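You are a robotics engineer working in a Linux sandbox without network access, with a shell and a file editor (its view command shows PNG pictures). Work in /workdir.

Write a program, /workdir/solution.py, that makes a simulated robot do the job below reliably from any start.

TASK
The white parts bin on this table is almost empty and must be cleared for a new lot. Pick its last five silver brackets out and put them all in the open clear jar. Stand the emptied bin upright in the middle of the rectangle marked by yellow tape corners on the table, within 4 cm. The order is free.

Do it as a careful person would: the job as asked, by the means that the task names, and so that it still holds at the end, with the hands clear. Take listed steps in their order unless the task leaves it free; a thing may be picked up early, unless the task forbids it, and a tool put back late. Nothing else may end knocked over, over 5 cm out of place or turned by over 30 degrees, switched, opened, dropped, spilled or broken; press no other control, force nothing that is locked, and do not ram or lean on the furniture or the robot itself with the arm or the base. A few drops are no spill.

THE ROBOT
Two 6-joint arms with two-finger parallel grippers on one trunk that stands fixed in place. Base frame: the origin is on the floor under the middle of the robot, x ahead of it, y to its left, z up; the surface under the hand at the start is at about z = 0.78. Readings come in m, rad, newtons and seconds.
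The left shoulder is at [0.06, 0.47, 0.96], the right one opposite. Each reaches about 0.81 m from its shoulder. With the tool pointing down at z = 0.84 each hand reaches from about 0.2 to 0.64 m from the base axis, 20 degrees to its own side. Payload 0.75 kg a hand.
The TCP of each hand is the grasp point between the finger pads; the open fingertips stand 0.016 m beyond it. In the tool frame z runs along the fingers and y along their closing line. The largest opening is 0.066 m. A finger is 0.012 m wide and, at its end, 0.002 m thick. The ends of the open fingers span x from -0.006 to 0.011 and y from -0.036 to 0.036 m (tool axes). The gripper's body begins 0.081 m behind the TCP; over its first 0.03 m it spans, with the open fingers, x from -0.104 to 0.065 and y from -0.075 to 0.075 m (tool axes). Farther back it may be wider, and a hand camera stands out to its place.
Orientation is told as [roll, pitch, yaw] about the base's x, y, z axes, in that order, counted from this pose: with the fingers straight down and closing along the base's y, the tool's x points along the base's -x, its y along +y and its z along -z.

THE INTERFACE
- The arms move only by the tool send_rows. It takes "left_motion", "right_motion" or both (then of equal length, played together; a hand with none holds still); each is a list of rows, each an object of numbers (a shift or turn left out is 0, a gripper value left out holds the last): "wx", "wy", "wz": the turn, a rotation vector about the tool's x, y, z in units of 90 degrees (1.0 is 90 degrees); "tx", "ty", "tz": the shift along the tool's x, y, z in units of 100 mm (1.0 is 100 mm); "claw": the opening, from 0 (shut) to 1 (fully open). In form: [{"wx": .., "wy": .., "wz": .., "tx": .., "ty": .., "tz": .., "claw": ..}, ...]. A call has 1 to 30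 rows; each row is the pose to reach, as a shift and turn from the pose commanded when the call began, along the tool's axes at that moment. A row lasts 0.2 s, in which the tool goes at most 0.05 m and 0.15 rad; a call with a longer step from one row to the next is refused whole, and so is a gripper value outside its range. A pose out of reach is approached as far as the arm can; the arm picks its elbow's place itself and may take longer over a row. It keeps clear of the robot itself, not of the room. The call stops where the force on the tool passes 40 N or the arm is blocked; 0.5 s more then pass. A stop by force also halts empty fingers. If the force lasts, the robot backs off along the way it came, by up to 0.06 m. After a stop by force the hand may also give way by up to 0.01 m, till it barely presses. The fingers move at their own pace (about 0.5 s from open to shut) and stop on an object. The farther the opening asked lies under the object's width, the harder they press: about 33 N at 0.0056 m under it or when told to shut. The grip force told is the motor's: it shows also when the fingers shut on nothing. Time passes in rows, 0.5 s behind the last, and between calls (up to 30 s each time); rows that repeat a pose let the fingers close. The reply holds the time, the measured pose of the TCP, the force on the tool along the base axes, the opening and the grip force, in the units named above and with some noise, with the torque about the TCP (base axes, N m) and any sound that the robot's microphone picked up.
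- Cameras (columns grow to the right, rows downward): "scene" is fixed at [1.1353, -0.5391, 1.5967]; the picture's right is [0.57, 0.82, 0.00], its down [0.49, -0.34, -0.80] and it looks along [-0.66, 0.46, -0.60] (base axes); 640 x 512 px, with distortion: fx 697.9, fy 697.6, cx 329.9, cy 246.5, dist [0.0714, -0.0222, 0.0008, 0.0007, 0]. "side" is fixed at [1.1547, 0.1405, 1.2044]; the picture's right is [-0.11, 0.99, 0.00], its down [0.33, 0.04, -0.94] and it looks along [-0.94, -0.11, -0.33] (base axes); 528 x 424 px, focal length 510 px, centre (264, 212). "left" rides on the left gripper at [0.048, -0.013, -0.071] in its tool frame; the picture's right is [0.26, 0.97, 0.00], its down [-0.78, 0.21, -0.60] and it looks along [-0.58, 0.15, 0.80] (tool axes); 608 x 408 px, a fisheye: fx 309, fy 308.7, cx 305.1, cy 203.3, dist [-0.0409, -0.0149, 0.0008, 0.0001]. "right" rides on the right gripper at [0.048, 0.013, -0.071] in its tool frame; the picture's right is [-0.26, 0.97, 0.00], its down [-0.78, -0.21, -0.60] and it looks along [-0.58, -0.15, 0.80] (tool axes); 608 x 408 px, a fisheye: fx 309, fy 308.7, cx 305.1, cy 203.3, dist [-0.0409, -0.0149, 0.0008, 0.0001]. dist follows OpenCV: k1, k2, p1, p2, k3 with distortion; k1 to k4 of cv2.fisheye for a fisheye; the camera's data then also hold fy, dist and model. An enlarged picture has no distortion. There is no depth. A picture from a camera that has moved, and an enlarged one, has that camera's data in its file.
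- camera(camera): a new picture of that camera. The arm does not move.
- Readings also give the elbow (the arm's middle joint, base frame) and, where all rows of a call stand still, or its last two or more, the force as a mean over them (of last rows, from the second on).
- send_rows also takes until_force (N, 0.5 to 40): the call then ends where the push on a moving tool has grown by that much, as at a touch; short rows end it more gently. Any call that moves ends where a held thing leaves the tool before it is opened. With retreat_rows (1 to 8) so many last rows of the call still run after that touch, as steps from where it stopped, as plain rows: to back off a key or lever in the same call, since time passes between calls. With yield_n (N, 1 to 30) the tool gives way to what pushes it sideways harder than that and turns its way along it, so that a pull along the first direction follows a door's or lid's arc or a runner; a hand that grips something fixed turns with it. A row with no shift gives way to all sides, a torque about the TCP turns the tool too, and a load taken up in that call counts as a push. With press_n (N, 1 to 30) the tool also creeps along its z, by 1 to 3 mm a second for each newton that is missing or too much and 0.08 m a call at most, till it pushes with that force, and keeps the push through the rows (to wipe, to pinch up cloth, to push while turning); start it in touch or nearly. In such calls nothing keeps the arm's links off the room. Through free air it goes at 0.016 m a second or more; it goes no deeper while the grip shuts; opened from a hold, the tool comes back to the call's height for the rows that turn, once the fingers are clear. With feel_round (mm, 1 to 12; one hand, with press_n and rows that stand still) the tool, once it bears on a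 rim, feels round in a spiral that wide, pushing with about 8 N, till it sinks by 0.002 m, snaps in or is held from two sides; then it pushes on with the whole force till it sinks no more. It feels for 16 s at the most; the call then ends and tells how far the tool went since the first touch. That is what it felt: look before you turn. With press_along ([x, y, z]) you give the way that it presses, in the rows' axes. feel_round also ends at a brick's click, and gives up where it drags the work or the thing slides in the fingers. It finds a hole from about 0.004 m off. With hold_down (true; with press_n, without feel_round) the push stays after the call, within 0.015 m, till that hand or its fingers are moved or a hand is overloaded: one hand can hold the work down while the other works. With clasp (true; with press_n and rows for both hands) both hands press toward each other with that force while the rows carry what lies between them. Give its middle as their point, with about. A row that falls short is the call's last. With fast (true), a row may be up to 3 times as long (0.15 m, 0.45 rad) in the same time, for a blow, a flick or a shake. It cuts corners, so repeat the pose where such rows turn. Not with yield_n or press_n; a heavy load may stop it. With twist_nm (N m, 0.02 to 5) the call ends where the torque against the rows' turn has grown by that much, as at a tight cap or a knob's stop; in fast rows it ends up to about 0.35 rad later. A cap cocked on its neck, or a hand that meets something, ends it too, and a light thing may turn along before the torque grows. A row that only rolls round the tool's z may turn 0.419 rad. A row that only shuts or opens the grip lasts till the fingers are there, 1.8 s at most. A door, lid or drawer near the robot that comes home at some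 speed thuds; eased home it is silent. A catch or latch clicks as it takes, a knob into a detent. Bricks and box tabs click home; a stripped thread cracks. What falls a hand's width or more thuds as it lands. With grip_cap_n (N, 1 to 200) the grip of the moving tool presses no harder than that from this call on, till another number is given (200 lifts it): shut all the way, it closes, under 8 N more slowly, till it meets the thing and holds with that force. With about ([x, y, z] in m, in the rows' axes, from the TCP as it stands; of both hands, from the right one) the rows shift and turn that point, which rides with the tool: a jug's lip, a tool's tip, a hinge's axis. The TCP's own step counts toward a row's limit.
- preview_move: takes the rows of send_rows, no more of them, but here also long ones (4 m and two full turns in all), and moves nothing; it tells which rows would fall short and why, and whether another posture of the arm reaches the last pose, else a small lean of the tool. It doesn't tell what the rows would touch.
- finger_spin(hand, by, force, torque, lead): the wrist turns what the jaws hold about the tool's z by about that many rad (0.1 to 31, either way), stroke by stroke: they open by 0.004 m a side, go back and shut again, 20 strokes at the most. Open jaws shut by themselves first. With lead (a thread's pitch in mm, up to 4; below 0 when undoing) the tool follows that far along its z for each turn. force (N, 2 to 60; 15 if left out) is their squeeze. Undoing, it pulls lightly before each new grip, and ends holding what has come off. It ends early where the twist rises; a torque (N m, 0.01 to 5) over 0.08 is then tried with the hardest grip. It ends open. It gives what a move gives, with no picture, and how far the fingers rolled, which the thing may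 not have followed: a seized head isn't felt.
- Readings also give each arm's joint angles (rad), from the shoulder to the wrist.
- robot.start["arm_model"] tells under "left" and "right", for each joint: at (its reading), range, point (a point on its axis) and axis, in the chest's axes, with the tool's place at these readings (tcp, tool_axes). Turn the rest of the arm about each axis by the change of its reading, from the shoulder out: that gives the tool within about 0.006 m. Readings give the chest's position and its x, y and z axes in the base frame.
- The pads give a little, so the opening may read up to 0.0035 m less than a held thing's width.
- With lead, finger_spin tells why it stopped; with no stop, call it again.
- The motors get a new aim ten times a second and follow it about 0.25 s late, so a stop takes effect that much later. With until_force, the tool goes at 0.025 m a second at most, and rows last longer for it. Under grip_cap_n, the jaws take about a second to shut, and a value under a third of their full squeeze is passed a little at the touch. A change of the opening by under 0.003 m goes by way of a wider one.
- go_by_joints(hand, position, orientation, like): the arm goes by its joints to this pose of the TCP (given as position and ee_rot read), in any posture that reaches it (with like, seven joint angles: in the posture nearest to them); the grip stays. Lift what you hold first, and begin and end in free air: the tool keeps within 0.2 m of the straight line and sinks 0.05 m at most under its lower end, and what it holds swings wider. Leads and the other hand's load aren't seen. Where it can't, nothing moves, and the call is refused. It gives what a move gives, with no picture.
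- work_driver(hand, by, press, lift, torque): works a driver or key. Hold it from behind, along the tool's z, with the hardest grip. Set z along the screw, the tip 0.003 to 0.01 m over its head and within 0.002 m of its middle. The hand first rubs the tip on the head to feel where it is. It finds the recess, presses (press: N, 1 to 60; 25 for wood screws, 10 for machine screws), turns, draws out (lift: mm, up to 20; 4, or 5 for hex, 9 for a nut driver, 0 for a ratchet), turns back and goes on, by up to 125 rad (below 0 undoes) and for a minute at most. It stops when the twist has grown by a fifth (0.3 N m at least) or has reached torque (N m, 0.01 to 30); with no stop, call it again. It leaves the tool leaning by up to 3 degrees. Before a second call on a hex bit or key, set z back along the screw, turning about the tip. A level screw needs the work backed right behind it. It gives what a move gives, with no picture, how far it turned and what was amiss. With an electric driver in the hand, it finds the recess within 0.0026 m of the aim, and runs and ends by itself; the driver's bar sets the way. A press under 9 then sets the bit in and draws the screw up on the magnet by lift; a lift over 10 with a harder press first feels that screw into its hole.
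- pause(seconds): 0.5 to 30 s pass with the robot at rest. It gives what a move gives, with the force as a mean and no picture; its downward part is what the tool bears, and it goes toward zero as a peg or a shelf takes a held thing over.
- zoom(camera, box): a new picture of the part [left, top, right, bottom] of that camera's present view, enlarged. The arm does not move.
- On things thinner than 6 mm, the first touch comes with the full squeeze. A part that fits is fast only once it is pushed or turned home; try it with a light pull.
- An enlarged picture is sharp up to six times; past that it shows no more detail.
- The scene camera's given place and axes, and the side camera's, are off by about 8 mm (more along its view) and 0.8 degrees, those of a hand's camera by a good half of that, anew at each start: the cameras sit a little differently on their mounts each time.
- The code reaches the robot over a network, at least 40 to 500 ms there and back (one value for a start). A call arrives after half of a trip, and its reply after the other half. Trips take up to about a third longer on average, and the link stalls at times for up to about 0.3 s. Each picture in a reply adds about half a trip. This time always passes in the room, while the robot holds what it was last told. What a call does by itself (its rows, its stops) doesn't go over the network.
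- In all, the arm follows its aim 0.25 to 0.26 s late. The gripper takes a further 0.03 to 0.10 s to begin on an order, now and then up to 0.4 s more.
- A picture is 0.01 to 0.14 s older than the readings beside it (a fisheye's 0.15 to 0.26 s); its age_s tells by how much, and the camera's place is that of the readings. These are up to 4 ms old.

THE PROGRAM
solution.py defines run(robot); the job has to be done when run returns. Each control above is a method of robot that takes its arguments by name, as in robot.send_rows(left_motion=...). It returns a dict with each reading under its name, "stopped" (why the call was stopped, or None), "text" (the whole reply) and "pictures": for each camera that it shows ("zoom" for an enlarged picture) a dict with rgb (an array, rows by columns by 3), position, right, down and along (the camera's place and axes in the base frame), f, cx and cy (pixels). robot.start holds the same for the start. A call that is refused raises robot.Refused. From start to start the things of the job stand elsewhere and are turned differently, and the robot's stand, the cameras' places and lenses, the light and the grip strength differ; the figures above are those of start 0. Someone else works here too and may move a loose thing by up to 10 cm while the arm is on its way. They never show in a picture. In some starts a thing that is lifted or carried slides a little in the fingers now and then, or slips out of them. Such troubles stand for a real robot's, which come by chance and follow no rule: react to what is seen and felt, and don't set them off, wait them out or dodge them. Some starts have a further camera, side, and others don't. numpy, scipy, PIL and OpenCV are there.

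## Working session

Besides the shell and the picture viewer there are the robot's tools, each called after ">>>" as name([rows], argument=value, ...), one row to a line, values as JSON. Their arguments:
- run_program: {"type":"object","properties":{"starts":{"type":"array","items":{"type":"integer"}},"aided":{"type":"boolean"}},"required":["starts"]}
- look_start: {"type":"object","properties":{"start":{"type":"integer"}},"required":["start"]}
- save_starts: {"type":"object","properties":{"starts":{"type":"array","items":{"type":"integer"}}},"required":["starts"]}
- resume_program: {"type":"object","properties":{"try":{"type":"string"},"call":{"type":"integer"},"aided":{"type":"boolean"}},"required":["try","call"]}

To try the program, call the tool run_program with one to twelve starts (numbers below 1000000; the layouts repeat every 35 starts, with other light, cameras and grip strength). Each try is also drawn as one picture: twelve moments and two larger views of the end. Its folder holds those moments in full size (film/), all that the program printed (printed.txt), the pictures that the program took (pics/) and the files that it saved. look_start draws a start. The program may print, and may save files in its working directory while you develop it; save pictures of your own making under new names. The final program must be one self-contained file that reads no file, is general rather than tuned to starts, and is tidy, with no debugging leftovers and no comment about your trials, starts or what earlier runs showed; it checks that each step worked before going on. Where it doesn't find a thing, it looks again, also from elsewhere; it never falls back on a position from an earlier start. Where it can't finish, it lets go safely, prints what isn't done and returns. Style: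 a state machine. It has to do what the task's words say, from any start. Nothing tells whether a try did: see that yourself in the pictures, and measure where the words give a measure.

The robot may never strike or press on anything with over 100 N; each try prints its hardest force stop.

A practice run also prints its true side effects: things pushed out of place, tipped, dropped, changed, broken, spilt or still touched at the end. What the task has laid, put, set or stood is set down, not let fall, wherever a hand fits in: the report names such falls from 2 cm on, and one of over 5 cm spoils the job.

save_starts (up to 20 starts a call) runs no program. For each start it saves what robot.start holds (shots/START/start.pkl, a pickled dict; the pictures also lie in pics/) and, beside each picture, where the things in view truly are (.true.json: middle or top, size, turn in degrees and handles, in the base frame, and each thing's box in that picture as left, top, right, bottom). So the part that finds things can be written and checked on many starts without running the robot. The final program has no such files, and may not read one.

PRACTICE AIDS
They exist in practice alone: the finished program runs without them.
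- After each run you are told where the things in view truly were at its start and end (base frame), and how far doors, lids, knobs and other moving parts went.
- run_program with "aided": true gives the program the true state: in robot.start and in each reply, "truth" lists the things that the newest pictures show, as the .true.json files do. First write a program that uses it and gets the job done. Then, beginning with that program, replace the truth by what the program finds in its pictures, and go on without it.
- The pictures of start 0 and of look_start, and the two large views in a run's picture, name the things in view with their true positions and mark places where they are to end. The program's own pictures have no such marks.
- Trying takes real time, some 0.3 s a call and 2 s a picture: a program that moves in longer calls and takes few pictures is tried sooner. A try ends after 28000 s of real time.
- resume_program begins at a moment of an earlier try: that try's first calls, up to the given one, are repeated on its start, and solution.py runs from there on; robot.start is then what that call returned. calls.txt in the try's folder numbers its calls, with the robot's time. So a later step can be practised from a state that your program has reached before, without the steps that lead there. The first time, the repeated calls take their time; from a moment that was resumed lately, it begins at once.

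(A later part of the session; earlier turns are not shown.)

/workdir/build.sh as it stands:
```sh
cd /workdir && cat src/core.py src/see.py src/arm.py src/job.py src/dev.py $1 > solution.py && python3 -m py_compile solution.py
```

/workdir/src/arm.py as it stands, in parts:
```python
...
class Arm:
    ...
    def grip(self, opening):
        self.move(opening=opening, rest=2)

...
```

```bash
cd /workdir && head -c 29000 src/job.py
```

```text
# Planning

Grasp = collections.namedtuple("Grasp", "bracket surface pose opening")
Leg = collections.namedtuple("Leg", "start end opening")


def clear_of_bin(points, pose):
    local = pose.inverse()(points)
    side, z = np.abs(local[:, :2]), local[:, 2:]
    share = np.clip((z - BIN_FLOOR) / (BIN_HEIGHT - BIN_FLOOR), 0, 1)
    inside = 0.9 * (BIN_FLOOR_HALF + share * (BIN_MOUTH_HALF - BIN_FLOOR_HALF) - side).min(1)
    return np.max([inside, (side - BIN_HALF).max(1), z[:, 0] - BIN_HEIGHT], axis=0)


def clear_of_jar(points, pose):
    radius, z = apart(points, pose.p), points[:, 2] - pose.p[2]
    outer = np.where(z < RING_Z - 0.004, JAR_RADIUS, RING_RADIUS + 0.002)
    return np.max([radius - outer, JAR_MOUTH - radius, z - JAR_HEIGHT], axis=0)


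def clear_of_bracket(points, pose):
    return (np.abs(pose.inverse()(points)) - BRACKET_HALF).max(1)


def spots_round(points):
    """Places from which to search the table round these points, the nearest and latest first."""
    shifts = sorted(itertools.product((0, -0.09, 0.09), repeat=2), key=np.linalg.norm)
    spots = [points[-1]]
    for shift, point in itertools.product(shifts, points[::-1]):
        spot = point + np.r_[shift, 0]
        if apart(spots, spot).min() > 0.04:
            spots.append(spot)
    return spots


def bin_route(start, tape, jar, jams):
    """Corners of the best way for the bin past the jar, in legs that run nearly along the tape's axes."""
    begin, obstacle = tape.inverse()(start)[:2], tape.inverse()(jar)[:2]
    goal = np.array([-BIN_SHORT, 0.0])

    def route(shifts):
        corners = list(begin + np.cumsum([(0, 0)] + [shift for shift in shifts if abs(shift.sum()) > 0.012], axis=0))
        rest = goal - corners[-1]
        limit = np.where(np.abs(rest) < np.abs(rest).max(), 0.2 * np.abs(rest).max(), np.inf)
        return np.array(corners + [corners[-1] + np.clip(rest, -limit, limit)])

    def gap(points):
        return np.linalg.norm(np.maximum(np.abs(obstacle - points) - BIN_HALF, 0), axis=-1).min()

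    def cost(corners):
        total = 10 * max(0.0, apart(corners[-1], goal) - 0.006)
        for a, b in zip(corners, corners[1:]):
            x, y = b - a
            across = abs(y) > abs(x)
            total += 0.05 + apart(a, b) + 0.1 * (y > 0 if across else x < 0)
            total += 40 * max(0.0, min(JAR_RADIUS + 0.006, gap(begin)) - gap(np.linspace(a, b, 20)))
            if across:
                total += 1.5 * max(0.0, a[0] + BIN_LANE) + 20 * max(0.0, a[0] + BIN_SHORT + 0.012 * jams)
        return total

    x, y = np.eye(2)
    aheads, asides = np.r_[0, -BIN_LANE - begin[0] - np.arange(0, 0.2, 0.01)], np.arange(-10, 11) * 0.02
    routes = [route(shifts) for ahead, aside in itertools.product(aheads, np.r_[asides, -begin[1]])
              for shifts in ((ahead * x, aside * y), (aside * y, ahead * x))]
    return [tape(np.r_[corner, 0]) for corner in min(routes, key=cost)]


# The job

class Job:
    """The state machine. Each state is a method that returns the next state.

    The agenda holds the chores and their arms. Its later entries serve only for what is left undone.
    """

    def __init__(self, robot):
        self.robot = robot
        self.arm, self.idle = Arm(robot, "left"), Arm(robot, "right")
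        self.agenda = 2 * [(self.choose_bracket, "left"), (self.choose_bracket, "right"), (self.plan_push, "left")]
        self.chore, self.visits = None, collections.Counter()
        self.camera_shifts = {name: np.zeros(3) for name in ("scene", "side") if name in robot.start["pictures"]}
        self.table = TABLE_Z
        self.bin = self.jar = self.tape = self.grasp = self.leg = None
        self.in_jar, self.bin_empty, self.jams = 0, False, 0
        self.misses, self.losses, self.spots = [], [], []

    def run(self):
        state = self.next_chore
        while state:
            self.visits[state] += 1
            TRACE(self, state)
            state = state()

    @property
    def missing(self):
        return max(0, BRACKET_COUNT - self.in_jar)

    @property
    def bin_placed(self):
        return bool(self.tape) and apart(self.bin.p, self.tape.p) < BIN_ALLOWED - 0.005

    # Looking

    def on_table(self, point):
        return np.array([point[0], point[1], self.table])

    def fixed_view(self, name):
        return View(self.robot.camera(camera=name)["pictures"][name]).moved(Pose(self.camera_shifts[name]))

    def fixed_views(self):
        return map(self.fixed_view, self.camera_shifts)

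    def all_views(self):
        """Views of the workplace from the fixed cameras, then from the empty hand."""
        self.arm.park()
        yield from self.fixed_views()
        yield from filter(None, (self.arm.look_at(self.on_table(WORK_MIDDLE[:2] + shift), 0.33)
                                 for shift in ((0, 0), (-0.07, 0.1), (0.1, 0), (-0.07, -0.1))))

    def find(self, finder, views):
        return next(filter(None, (finder(view, self.on_table(WORK_MIDDLE), WORK_REACH) for view in views)), None)

    def look_into_bin(self):
        """Views of the bin from several sides, each levelled by the bin itself. They follow it if it was moved."""
        for distance, swing in ((0.225, 0), (0.25, 0.6), (0.24, 0), (0.29, -0.6)):
            expected = self.bin
            view = self.arm.look_at(expected(BIN_FLOOR * UP), distance, swing)
            found = view and find_bin(view, self.on_table(expected.p), 0.13)
            if not found:
                self.bin = self.find(find_bin, self.all_views()) or expected
                continue
            levelling = turn(np.cross(found.R[:, 2], UP))
            change = turned_about(view.hand.p, levelling)
            self.arm.correct(levelling)
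            self.bin = change @ found
            self.table = self.bin.p[2]
            if apart(self.bin.p, expected.p) < 0.045:
                yield view.moved(change)

    # Planning the hand's poses

    def misses_at(self, bracket):
        return [grasp for grasp in self.misses if apart(grasp.bracket.p, bracket.p) < 0.012]

    def room_for(self, points, others):
        """How far points of the hand keep from bin and jar, and from these and the other brackets.

        The higher points need more room, as the hand's lean is not known exactly.
        """
        margin = 0.05 * (points[:, 2] - points[:, 2].min())
        room = (np.minimum(clear_of_bin(points, self.bin), clear_of_jar(points, self.jar)) - margin).min()
        return room, min([room] + [clear_of_bracket(points, other).min() + 0.001 for other in others])

    def plan_grasp(self, bracket, others, surface):
        """The easiest grasp that leaves room for the hand, or None. After a miss it goes another way and deeper."""
        best, lowest, misses = None, np.inf, self.misses_at(bracket)
        in_bin = surface > self.table + 0.01
        bottom = surface + (0.001 if in_bin and not misses else -0.001)
        length, width = 2 * BRACKET_HALF[0], 2 * BRACKET_HALF[2 if abs(bracket.R[2, 1]) > 0.5 else 1]
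        pitches, rolls = (0, 0.1, -0.15, 0.2, 0.3, 0.45, 0.6), (0, -0.12, 0.12, -0.25, 0.25, -0.38, 0.38)
        for slant, flip, pitch, roll, gap in itertools.product(GRASP_SLANTS, (0, np.pi), pitches, rolls, (0.009, 0.006)):
            heading = bracket.yaw + slant
            opening = gap + min(length, (width + 0.014 * abs(np.sin(slant))) / np.cos(slant))
            repeats = sum(abs(wrapped(miss.pose.yaw - heading, np.pi)) < 0.25 for miss in misses)
            effort = GRASP_SLANTS[slant] + 0.6 * repeats + 2 * roll ** 2 + 30 * (0.009 - gap)
            if effort >= lowest or opening * abs(roll) > 0.006:
                continue
            axes, points = leaning(heading + flip, pitch, roll), hand_points(opening)
            centred = Pose(bracket.p, axes).at_height(bottom - (points @ axes[2]).min())
            effort += self.arm.strain(centred.at_height(TRAVEL_Z - 0.03))
            for along, aside in itertools.product((0, -0.005, 0.005), (0, -0.0015, 0.0015)):
                cost = effort + 30 * abs(along) + 60 * abs(aside)
                if cost < lowest:
                    pose = centred + turn(heading * UP) @ [along, aside, 0]
                    room, free = self.room_for(pose(points), others)
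                    cost += 100 * max(0.0, 0.003 - free)
                    if cost < lowest and room > (-0.006 if in_bin else -0.002):
                        best, lowest = Grasp(bracket, surface, pose, opening), cost
        return best

    def plan_any_grasp(self, brackets, surface):
        """A grasp of the bracket that was missed least often, or None."""
        def misses(bracket):
            return len(self.misses_at(bracket))

        grasps = (self.plan_grasp(bracket, [other for other in brackets if other is not bracket], surface)
                  for bracket in sorted(brackets, key=misses) if misses(bracket) < MOST_MISSES)
        return next(filter(None, grasps), None)

    def in_mouth(self, axes):
        """The pose with these axes that has the fingertips in the jar's mouth, or just over it if they are wide apart."""
        depth = 0.005 if self.arm.opening < 0.021 else -0.001
        return Pose(self.jar(JAR_HEIGHT * UP) + 0.007 * axes[:, 2] * [1, 1, 0] - depth * UP, axes)

    def plan_release(self):
        """The easiest pose in the jar's mouth, or None where the jar is out of reach."""
        def strain(pose):
            return self.arm.strain(pose + 0.025 * UP)

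        heading = self.arm.bearing(self.jar.p)
        best = min((self.in_mouth(leaning(heading, pitch)) for pitch in np.arange(0.1, 0.8, 0.04)), key=strain)
        return best if strain(best) < np.inf else None

    def plan_leg(self, begin, finish):
        """Where the fingertips start and end to slide the bin from begin to finish, or None.

        They push on its outside to move it ahead or to the right, and else draw it from the inside.
        """
        shift = (finish - begin) @ self.tape.R
        axis = np.abs(shift).argmax()
        way, heading = np.sign(shift[axis]) * self.tape.R[:, axis], self.tape.yaw - axis * np.pi / 2
        span = np.abs(way @ self.bin.R)[:2]
        if way @ turn(heading * UP)[:, 0] > 0:
            openings, height = (FULL_OPENING, 0.04), 0.032
            start, end = begin - way * (span @ BIN_HALF + 0.022), finish - way * (BIN_HALF[span.argmax()] + 0.004)
        else:
            openings, height = (0.04,), BIN_FLOOR + 0.012
            start, end = begin, finish + way * (BIN_FLOOR_HALF[span.argmax()] - 0.006)
        start, end = self.on_table(start) + height * UP, self.on_table(end) + height * UP
        best, lowest = None, np.inf
        for opening, pitch, roll in itertools.product(openings, (0.28, 0.42, 0.55, 0.7), np.arange(-6, 7) * 0.075):
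            poses = [Pose(point, leaning(heading, pitch, roll)) for point in np.linspace(start, end, 6)]
            room = min(clear_of_jar(pose(hand_points(opening)), self.jar).min() for pose in poses)
            cost = (max(self.arm.strain(pose + 0.03 * UP) for pose in poses) + 100 * max(0.0, 0.008 - room)
                    + 20 * (FULL_OPENING - opening) + 2 * max(0.0, 0.42 - pitch))
            if cost < lowest and room > 0.002:
                best, lowest = Leg(poses[0], poses[-1], opening), cost
        return best

    # States that begin and end the chores

    def next_chore(self):
        """Takes up the next chore that is still open, with the arm that it names."""
        while self.agenda:
            self.chore, side = self.agenda.pop(0)
            done = self.bin_placed if self.chore == self.plan_push else self.bin_empty and not self.missing
            if not done:
                if side != self.arm.side:
                    self.arm, self.idle = self.idle, self.arm
                self.visits.clear()
                self.misses, self.jams = [], 0
                return self.prepare
        return self.finish

    def prepare(self):
        self.idle.park()
        self.arm.calibrate()
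        return self.survey

    def survey(self):
        """Finds bin, jar and tape, and brings the fixed cameras to agree with the hand's on the bin."""
        if self.visits[self.survey] > 5:
            return self.next_chore
        self.bin = self.find(find_bin, self.all_views()) or self.bin
        view = self.bin and next(self.look_into_bin(), None)
        if not view:
            return self.survey
        self.arm.park()
        seen = {name: find_bin(self.fixed_view(name), self.bin.p, 0.06) for name in self.camera_shifts}
        seen = {name: pose for name, pose in seen.items() if pose and apart(pose.p, self.bin.p) < 0.04}
        if seen:
            twist = np.mean([wrapped(pose.yaw - self.bin.yaw, np.pi / 2) for pose in seen.values()])
            twisting = turn(np.clip(twist, -0.15, 0.15) * UP)
            self.arm.correct(twisting)
            self.bin = turned_about(view.hand.p, twisting) @ self.bin
        elif self.visits[self.survey] == 1:
            return self.survey
        for name, pose in seen.items():
            self.camera_shifts[name] += self.bin.p - pose.p
        self.losses = self.losses or [self.bin.p]
        self.spots = spots_round(self.losses)
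        self.jar = self.find(find_jar, self.all_views())
        tape = self.chore == self.plan_push and self.find(find_tape, self.all_views())
        if tape:
            self.tape = Pose(tape.p, turn(wrapped(tape.yaw, np.pi / 2) * UP))
        return self.chore if self.jar and (self.tape or self.chore != self.plan_push) else self.survey

    def finish(self):
        self.arm.park()
        if self.missing:
            print(f"Not done: only {self.in_jar} of {BRACKET_COUNT} brackets are known to be in the jar.")
        if not self.bin_empty:
            print("Not done: the bin was not seen to be empty.")
        if not self.bin_placed:
            print("Not done: the bin was not seen to stand between the tape marks.")
        return None

    # States that bring a bracket into the jar

    def choose_bracket(self):
        """Looks into the bin. While brackets are missing it looks from several sides, and on the rim too."""
        if not self.plan_release():
            return self.next_chore
        view = None
        for view in self.look_into_bin():
            floor, rim = self.bin(BIN_FLOOR * UP), self.bin(BIN_HEIGHT * UP)
            found = find_brackets(view, floor, 0.042, BRACKET_COUNT, BRACKET_MAYBE if self.missing else BRACKET_SURE)
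            TRACE(self, 'brackets', view, floor)
            self.bin_empty, self.grasp = not found, self.plan_any_grasp(found, floor[2])
            if self.missing and not self.grasp:
                self.grasp = self.plan_any_grasp(find_brackets(view, rim, 0.064, 1, BRACKET_SURE), rim[2])
                TRACE(self, 'rim', view, rim)
            if self.grasp:
                return self.approach
            if not self.missing:
                return self.next_chore
        return self.search_table if view else self.survey

    def search_table(self):
        """Looks for lost brackets, from where they left the fingers outward."""
        if not self.spots:
            return self.next_chore
        spot = self.on_table(self.spots[0])
        view = self.arm.look_at(spot, 0.225)
        if view:
            self.jar = find_jar(view, self.on_table(self.jar.p), 0.03) or self.jar
            found = find_brackets(bare_table(view, self.bin, self.jar), spot, 0.055, 3, BRACKET_MAYBE)
            TRACE(self, 'table', view, spot)
            near = [bracket for bracket in found if apart(self.losses, bracket.p).min() < 0.14]
            self.grasp = self.plan_any_grasp(near, self.table)
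            if self.grasp:
                return self.approach
        self.spots.pop(0)
        return self.search_table

    def approach(self):
        """Hovers just over the bracket and measures it once more. A faint one is tried if it keeps turning up."""
        if self.visits[self.approach] > 30:
            return self.next_chore
        bracket, surface, pose, opening = self.grasp
        if not self.arm.travel(pose + 0.04 * UP, opening):
            return self.note_miss
        view, spot, misses = self.arm.look(), np.r_[bracket.p[:2], surface], len(self.misses_at(bracket))
        found = find_brackets(view, spot, 0.009, 1, BRACKET_MAYBE if misses else BRACKET_SURE)
        TRACE(self, 'hover', view, spot)
        if found and abs(wrapped(found[0].yaw - bracket.yaw, np.pi)) < 0.3:
            self.grasp = self.grasp._replace(pose=pose + (found[0].p - bracket.p) * [1, 1, 0])
        elif misses < 2:
            return self.note_miss
        return self.pick

    def pick(self):
        """Goes down round the bracket, shuts the fingers and lifts it."""
        arm, pose = self.arm, self.grasp.pose
        down = arm.descend(pose + 0.014 * UP, 0.002, 0.008) and arm.descend(pose, 0.0012, 0.006)
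        TRACE(self, 'down')
        if not down:
            return self.note_miss
        arm.grip(0)
        if not arm.holds:
            arm.grip(0.008)
            return self.note_miss
        arm.rise(step=0.02)
        self.visits[self.carry] = self.visits[self.release] = 0
        return self.carry if arm.holds else self.note_loss

    def carry(self):
        """Brings the bracket over the jar and measures the jar's mouth from there."""
        arm, pose = self.arm, self.plan_release()
        if not pose or self.visits[self.carry] > 6:
            return self.put_back
        hover = pose + 0.03 * UP
        arrived = arm.settle(hover, 0.003, 2) if apart(arm.hand.p, hover.p) < 0.03 else arm.travel(hover)
        if not arm.holds:
            return self.note_loss
        if not arrived:
            return self.carry
        view = arm.look()
        found = find_jar(view, self.on_table(self.jar.p), 0.05)
        TRACE(self, 'jar', view, found)
        self.jar = found or self.find(find_jar, self.fixed_views())
        if not self.jar:
            return self.put_back
        return self.release if found and apart(self.jar.p, arm.hand.p) < 0.018 else self.carry

    def lower_to(self, height):
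        """Sinks to this height over the place of release. Tells whether the camera shows the hand there."""
        arm, axes = self.arm, self.arm.command.R
        if not arm.descend(self.in_mouth(axes) + height * UP, 0.003, 0.008):
            return False
        view = arm.look()
        found = find_jar(view, self.jar.p, 0.02)
        TRACE(self, 'jar', view, found)
        if found:
            self.jar = found.at_height(self.jar.p[2])
        elif self.visits[self.release] == 1:
            return False
        TRACE(self, 'mouth', self.in_mouth(axes) + height * UP)
        return apart(arm.hand.p, self.in_mouth(axes).p) < 0.007

    def release(self):
        """Opens the fingers once they are in the jar's mouth with the bracket still between them."""
        arm = self.arm
        inside = self.lower_to(0.016) and self.lower_to(0.0) and arm.holds
        if inside:
            arm.grip(arm.opening + 0.005)
            self.in_jar += 1
        arm.withdraw(0.004 * turn(arm.bearing(arm.hand.p) * UP)[:, 0])
        return self.choose_bracket if inside else self.carry

    def put_back(self):
        """Sets the bracket down where it was picked."""
        arm, pose = self.arm, self.grasp.pose
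        arm.travel(pose + 0.04 * UP)
        arm.settle(pose + 0.002 * UP, 0.002)
        arm.grip(self.grasp.opening)
        self.misses.append(self.grasp)
        return self.survey

    def note_miss(self):
        self.arm.withdraw(0.0)
        self.misses.append(self.grasp)
        return self.choose_bracket if self.grasp.surface > self.table + 0.01 else self.search_table

    def note_loss(self):
        self.losses.append(self.arm.hand.p)
        self.spots = spots_round(self.losses)
        return self.choose_bracket

    # States that slide the bin onto the tape marks

    def plan_push(self):
        """Looks where the bin stands, and plans the next leg of its way."""
        found = self.find(find_bin, self.all_views())
        if not found:
            return self.survey
        self.bin = found
        stuck = self.jams > 2 or self.visits[self.plan_push] > 10
        if apart(self.bin.p, self.tape.p) < BIN_NEAR or stuck or (self.jams and self.bin_placed):
            return self.next_chore
        self.jar = self.find(find_jar, self.fixed_views()) or self.jar
        route = bin_route(self.bin.p, self.tape, self.jar.p, self.jams)
        TRACE(self, 'route', route)
        self.leg = self.plan_leg(*route[:2])
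        return self.push if self.leg else self.next_chore

    def bin_unmoved(self):
        for view in itertools.chain([self.arm.look()], self.fixed_views()):
            found = find_bin(view, self.on_table(self.bin.p), 0.03)
            TRACE(self, 'handbin', view, found)
            if found and apart(found.p, self.bin.p) < 0.015:
                return True
        return False

    def push(self):
        """Sets two fingertips against one wall of the bin and slides it one leg."""
        arm, (start, end, opening) = self.arm, self.leg
        way = unit(end.p - start.p)
        if not (arm.travel(start.at_height(self.table + BIN_HEIGHT + 0.03), opening) and self.bin_unmoved()):
            return self.plan_push
        if not arm.descend(start, 0.004, 0.012):
            return self.survey
        left = (end.p - arm.hand.p) @ way
        while left > 0.003:
            free = arm.settle(end + -way * max(0.0, left - 0.04), 0.0, 1, step=0.008)
            before, left = left, (end.p - arm.hand.p) @ way
            TRACE(self, 'pushed', left)
            if not free or before - left < 0.3 * min(before, 0.04):
                self.jams += left > 0.01
                break
        arm.withdraw(-0.03 * way)
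        return self.plan_push


def run(robot):
    Job(robot).run()
```

```bash
cd /workdir && cat src/dev.py; echo ------; cat hook_slip.py; echo ------; cat hook_slant.py; echo -----; cat lib.py; echo ----; cat t13.py; ls runs; cat mont.py
```

```text
import pickle
DBG = {}
LOG = []; ALL=collections.Counter()
class Spy:
    def __init__(s,r): s.r=r; s.start=r.start; s.T=r.start.get('truth',[]); s.n=0; s.tag=''; s.old=s.pos(s.T); s.tip=np.zeros(3); s.Refused=r.Refused; s.fmax=0
    def pos(s,T): return [(t['name'],np.array(t['centre']),t['yaw'],t['tilt']) for t in T if t['name'] in('steel bracket','sample jar','white parts bin','jar lid')]
    def __getattr__(s,k):
        def f(**kw):
            r=getattr(s.r,k)(**kw); s.n+=1; s.T=r.get('truth',[]); new=s.pos(s.T)
            side='right' if 'right_motion' in kw else 'left'
            if k=='send_rows': s.tip=np.array(r[side+'_position']); s.fmax=max(s.fmax,np.linalg.norm(r[side+'_wrist_force']))
            jar=[c for n,c,_,_ in new if n=='sample jar']; moved=[]
            for n,c,y,t in new:
                d=min([np.linalg.norm(c-c0) for n0,c0,_,_ in s.old if n0==n] or [0])
                if n=='steel bracket' and (np.linalg.norm(c-s.tip)<0.025 or any(apart(c,j)<0.036 for j in jar) or k!='send_rows'): continue
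                if d>0.003 and not(n in('white parts bin','steel bracket') and s.tag=='push'): moved.append(f'{n.split()[-1]} {c.tolist()} {y:.0f}/{t} d{d*1000:.0f}')
            if moved and s.tag not in('quiet','carry'): print('  MOVED',s.n,s.tag,'tcp',s.tip.round(3),'; '.join(moved))
            s.old=new
            if r.get('stopped') or 'out of reach' in r['text'] or ('heard' in r['text'] and s.tag not in('release','carry')): print('  !!',s.n,s.tag,'tcp',s.tip.round(3),[l[:110] for l in r['text'].split('\n') if 'reach' in l or 'heard' in l or 'stopped' in l])
            return r
        return f
    def get(s,n): return [t for t in s.T if t['name']==n]
def mm(x): return (np.asarray(x)*1000).round(1).tolist()
FULL=open('trace.txt','w')
def say(*a): print(*a,file=FULL,flush=True)
def TRACE(job,what,*a):
    S=job.robot; arm=job.arm
    if callable(what):
        S.tag=what.__name__; say(S.n,S.tag,'t',arm.reply['time'],arm.side,'hand',arm.hand.p.round(4),'w',arm.opening,'F',round(S.fmax)); S.fmax=0
        if S.tag=='approach': g=job.grasp; say('   grasp',g.bracket.p.round(4),'misses',len(job.misses_at(g.bracket)),'slant',round(wrapped(g.pose.yaw-g.bracket.yaw,np.pi),2),'axis',g.pose.R[:,2].round(2),'opening',round(g.opening,3),'room',mm([clear_of_bin(g.pose(hand_points(g.opening)),job.bin).min(),clear_of_jar(g.pose(hand_points(g.opening)),job.jar).min()]),'true',[(t['centre'],t['yaw'],t['tilt']) for t in S.get('steel bracket') if apart(t['centre'],g.bracket.p)<0.025])
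        if S.tag=='choose_bracket' and job.visits[what]==1: say('   skew',np.degrees(turn_between(np.eye(3),arm.skew)).round(1),'table',round(job.table,4),'bin',job.bin.p,'jar',job.jar.p,'fixed',job.camera_shifts,'calib',arm.calibrated,mm(arm.mount.p-arm.told_mount.p))
        if S.tag in('push','finish'): say('   tape',job.tape and job.tape.p,'bin',job.bin and job.bin.p,job.bin and round(np.degrees(job.bin.yaw)),[(t['centre'],t['yaw']) for t in S.get('white parts bin')])
        ALL[S.tag]+=1
        if S.tag=='finish': print('visits',' '.join(f'{k}:{v}' for k,v in ALL.items()))
        return
    if a and isinstance(a[0],View):
        v=a[0]; LOG.append(dict(n=S.n,what=what,side=arm.side,pose=(v.pose.p,v.pose.R),hand=v.hand and (v.hand.p,v.hand.R),opening=arm.opening,arg=a[1].p if isinstance(a[1],Pose) else a[1],truth=S.T,bin=(job.bin.p,job.bin.R),jar=job.jar.p))
        pickle.dump(LOG,open('views.pkl','wb'))
    if what in('brackets','hover','table','rim'):
        say('  ',what,[(round(sc,2),P.p[:2].round(4).tolist(),round(np.degrees(P.yaw)),float(round(P.R[2,2],1))) for sc,P in DBG.pop('brackets',[])],[int(x) for x in DBG['bin'][:2]] if what=='brackets' else '')
    if what=='handbin': say('   handbin',a[1] and mm(a[1].p-job.bin.p),[int(x) for x in DBG.pop('bin',())[:2]])
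    if what=='route': say('   route',[c[:2].round(3).tolist() for c in a[0]],'jams',job.jams)
    if what=='pushed': say('   left',mm(a[0]),'lead',mm(arm.command.p-arm.hand.p),'F',arm.reply[arm.side+'_wrist_force'],[(t['centre'],t['yaw']) for t in S.get('white parts bin')])
    if what=='down': say('   down miss',mm(arm.hand.p-job.grasp.pose.p),'lead',mm(arm.command.p-arm.hand.p),'axes',job.grasp.pose.R[:,2].round(2))
    if what=='jar': say('   jar',a[1] and mm(a[1].p-job.jar.p),[int(x) for x in DBG.pop('jar',())])
    if what=='mouth' and a[0]:
        J=S.get('sample jar'); held=[t for t in S.get('steel bracket') if np.linalg.norm(np.array(t['centre'])-arm.hand.p)<0.03]
        say('   mouth miss',mm(arm.hand.p-a[0].p),'pitch',round(np.arccos(-a[0].R[2,2]),2),'true held-jar',[mm(np.array(t['centre'])-[*J[0]['centre'][:2],0.863]) for t in held] if J else '')
def HOOK(job): pass
def run(robot):
    np.set_printoptions(suppress=True,linewidth=250,precision=4)
    S=Spy(robot)
    if 'arm_model' not in S.start or 'scene' not in S.start['pictures'] or 'right' not in S.start['pictures']:
        S.start=dict(S.pause(seconds=0.5)); S.start['arm_model']=pickle.load(open('/workdir/shots/0/start.pkl','rb'))['arm_model']; S.start['pictures']={}
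        for c in('scene','side','left','right'):
            try: S.start['pictures'][c]=S.camera(camera=c)['pictures'][c]
            except robot.Refused: pass
    job=Job(S); HOOK(job); job.run()
------
def HOOK(job):
    S=job.robot; rng=np.random.default_rng(int(abs(S.start['left_position'][0])*1e4)+SEED); real=job.carry
    when=set(rng.choice(5,2,replace=False).tolist())|{5}; count=[0]
    def carry():
        arm=job.arm
        if job.visits[job.carry]==1:
            count[0]+=1
            if count[0]-1 in when:
                pose=job.plan_release()+0.03*UP; a=arm.command; ch=np.r_[pose.p-a.p,turn_between(a.R,pose.R)]
                u=rng.uniform(-0.15,0.85)
                arm.move(a.nudged(ch*max(u,0)).at_height(TRAVEL_Z)); arm.grip(0.02); arm.grip(0); arm.move(rest=2)
                S.camera(camera='scene')
                print(f'  drop {count[0]} u={u:.2f} at',arm.hand.p[:2].round(3),'on table:',[(t['centre'][:2],t['yaw'],t['tilt']) for t in S.get('steel bracket') if t['centre'][2]<0.81 and apart(t['centre'],job.jar.p)>0.04],'in jar',sum(t['centre'][2]<0.82 and apart(t['centre'],job.jar.p)<0.04 for t in S.get('steel bracket')),'counted',job.in_jar)
                return job.note_loss
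        return real()
    job.carry=carry
SEED=0
------
def HOOK(job):
    real=job.plan_grasp; rng=np.random.default_rng(int(abs(job.robot.start['left_position'][0])*1e4))
    def plan_grasp(*a):
        keep=dict(GRASP_SLANTS); k=rng.choice([0.4,-0.4,np.pi/2,np.pi/2,0.8,-0.8]); GRASP_SLANTS[float(k)]=-1
        try: return real(*a)
        finally: GRASP_SLANTS.update(keep)
    job.plan_grasp=plan_grasp
    job.agenda=job.agenda[:1]
-----
import pickle, json, glob, sys, time
DBG={}
for f in ('core','see'): exec(open(f'/workdir/src/{f}.py').read())
np.set_printoptions(suppress=True,linewidth=200,precision=4)
import geo, mont
def start(n): return pickle.load(open(f'/workdir/shots/{n}/start.pkl','rb'))
def truth(n):
    T={}
    for f in glob.glob(f'/workdir/shots/{n}/pics/*.true.json'):
        for t in json.load(open(f))['things']: T[t['name']]=t
    return T
def top(view,mid,half,cell,z=0,image=None):
    n=int(half/cell); g=np.mgrid[-n:n+1,-n:n+1,0:1][...,0].transpose(1,2,0)*cell+mid+[0,0,z]
    return cv2.remap(view.rgb[:,:,::-1].copy() if image is None else image,view.project(g).astype(np.float32),None,cv2.INTER_CUBIC)
def hand_of(reply,side):
    return Pose(reply[side+'_position'],Rotation.from_euler('xyz',reply[side+'_ee_rot']).as_matrix()@TOOL_DOWN)@Pose(TIP)
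class Rig:
    def __init__(s,n,calib=None,side='left'):
        st=start(n); v=View(st['pictures'][side]); s.nominal=hand_of(st,side).inverse()@v.pose; s.mount=s.nominal
        v=s.look(geo.load(calib) if calib else st['pictures'][side],0.066,False); f=find_fingers(v,0.066); s.ok=f is not None
        if s.ok: s.mount=f.inverse()@v.pose
    def look(s,pic,w,hide=True):
        v=View(pic); v.hand=v.pose@s.nominal.inverse(); v.pose=v.hand@s.mount
        if hide: hide_fingers(v,w)
        return v
def draw_br(v,mid,half,found,cell=0.00035,thr=0.2):
    im=top(v,mid,half,cell,0.004); im=(255*(im.clip(0,255)/255)**0.7).astype('uint8'); n=int(half/cell)
    for sc,P in found:
        if sc<thr: continue
        side=abs(P.R[2,1])>0.5; o=bracket_outlines(side)[0]; pts=P(o.points[unhidden_by_plates(o.points,P.inverse()(v.pose.p))])
        e=v.pose.p; pts=pts+(e-pts)*((mid[2]+0.004-pts[:,2:])/(e[2]-pts[:,2:]))
        col=(255,0,255) if side else (0,255,0) if P.R[2,2]>0.99 else (0,200,255)
        for q in (pts-mid)/cell+n: cv2.circle(im,(int(round(q[1])),int(round(q[0]))),1,col,-1)
        q=(P.p-mid)/cell+n; cv2.putText(im,f'{sc*100:.0f}',(int(q[1])-10,int(q[0])+5),0,0.45,(0,0,255),1)
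    return im

import os
def picmap(run):
    calls=[int(l.split()[0]) for l in open(run+'/calls.txt') if l.split()[-1]=='camera']
    pics=sorted((f for f in glob.glob(run+'/pics/*.png') if not os.path.basename(f).startswith('000')),key=lambda f:int(os.path.basename(f).split('_')[0]))
    return dict(zip(calls[-len(pics):],pics)),len(calls),len(pics)
def logged(run,whats=None):
    if not os.path.exists(run+'/views.pkl'): return
    M,_,_=picmap(run)
    for e in pickle.load(open(run+'/views.pkl','rb')):
        if whats and e['what'] not in whats: continue
        ks=[k for k in M if k<=e['n']]
        f=M[max(ks)]
        v=View(geo.load(f)); v.pose=Pose(*e['pose'])
        if e['hand']: v.hand=Pose(*e['hand']); hide_fingers(v,e['opening'])
        e['file']=f
        yield v,e
----
from lib import *
ims=[]
L=list(logged('runs/020_start3',('brackets','hover')))
for v,e in L:
    if e['n'] in (146,148,150,152,192,198):
        mid=e['arg']+(BIN_HEIGHT-BIN_FLOOR)*UP; DBG.pop('brackets',None); find_brackets(v,mid,0.064,2,0.2)
        print(e['n'],[(round(s,2),P.p.round(3).tolist()) for s,P in DBG['brackets']],[(t['centre'],t['yaw'],t['tilt']) for t in e['truth'] if t['name']=='steel bracket' and t['centre'][2]>0.82])
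        ims.append(draw_br(v,mid,0.08,DBG['brackets'],0.0005))
    if e['n'] in (324,331,305,309,265,269):
        h=e['what']=='hover'
        DBG.pop('brackets',None); find_brackets(v,e['arg'],0.009 if h else 0.042,1,0.1)
        im=draw_br(v,e['arg'],0.04 if h else 0.06,DBG['brackets'],0.00025 if h else 0.000375,0.1); ims.append(im)
cv2.imwrite('v/a.png',mont.mont(ims,4,size=(320,320)))
003_start1
004_start0
005_start0
005_start1
005_start32
006_start0
007_start3
008_start0
009_start1
010_start2
011_start2
012_start2
013_start4
013_start5
013_start6
013_start7
013_start8
013_start9
014_start9
015_start10
015_start11
015_start12
015_start13
015_start14
015_start15
015_start16
015_start17
016_start18
016_start19
016_start20
016_start21
016_start22
016_start23
017_start24
017_start25
017_start26
017_start27
017_start28
017_start29
017_start30
017_start31
018_start1001
018_start105005
018_start13003
018_start2502
018_start256006
018_start400007
018_start54004
018_start555008
018_start700009
018_start812010
018_start900011
018_start999012
019_start12
019_start16
019_start30
019_start700009
020_start0
020_start1
020_start16
020_start2
020_start22
020_start3
020_start6
020_start7
021_start16
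021_start4
021_start5
021_start8
021_start9
import sys,cv2,numpy as np
def mont(ims,cols,labels=None,size=None):
    if size is None: size=(ims[0].shape[1],ims[0].shape[0])
    ims=[cv2.resize(i,size,interpolation=cv2.INTER_AREA if i.shape[1]>size[0] else cv2.INTER_CUBIC) for i in ims]
    if labels:
        for i,l in zip(ims,labels): cv2.putText(i,str(l),(4,16),0,0.55,(0,0,255),2)
    while len(ims)%cols: ims.append(np.zeros_like(ims[0]))
    return np.vstack([np.hstack(ims[i:i+cols]) for i in range(0,len(ims),cols)])
if __name__=='__main__':
    out=sys.argv[1]; cols=int(sys.argv[2]); w=int(sys.argv[3]); fs=sys.argv[4:]
    ims=[cv2.imread(f) for f in fs]
    h=int(ims[0].shape[0]*w/ims[0].shape[1])
    cv2.imwrite(out,mont(ims,cols,[f.replace('/pics','').replace('.png','')[-24:] for f in fs],(w,h)))
```

```bash
cd /workdir && python3 - <<'E'
p='src/job.py'; s=open(p).read()
s=s.replace("            arm.grip(0.008)\n","            arm.grip(self.grasp.opening)\n")
open(p,'w').write(s)
E
sh build.sh hook_slip.py && echo ok
```

```text
ok
```

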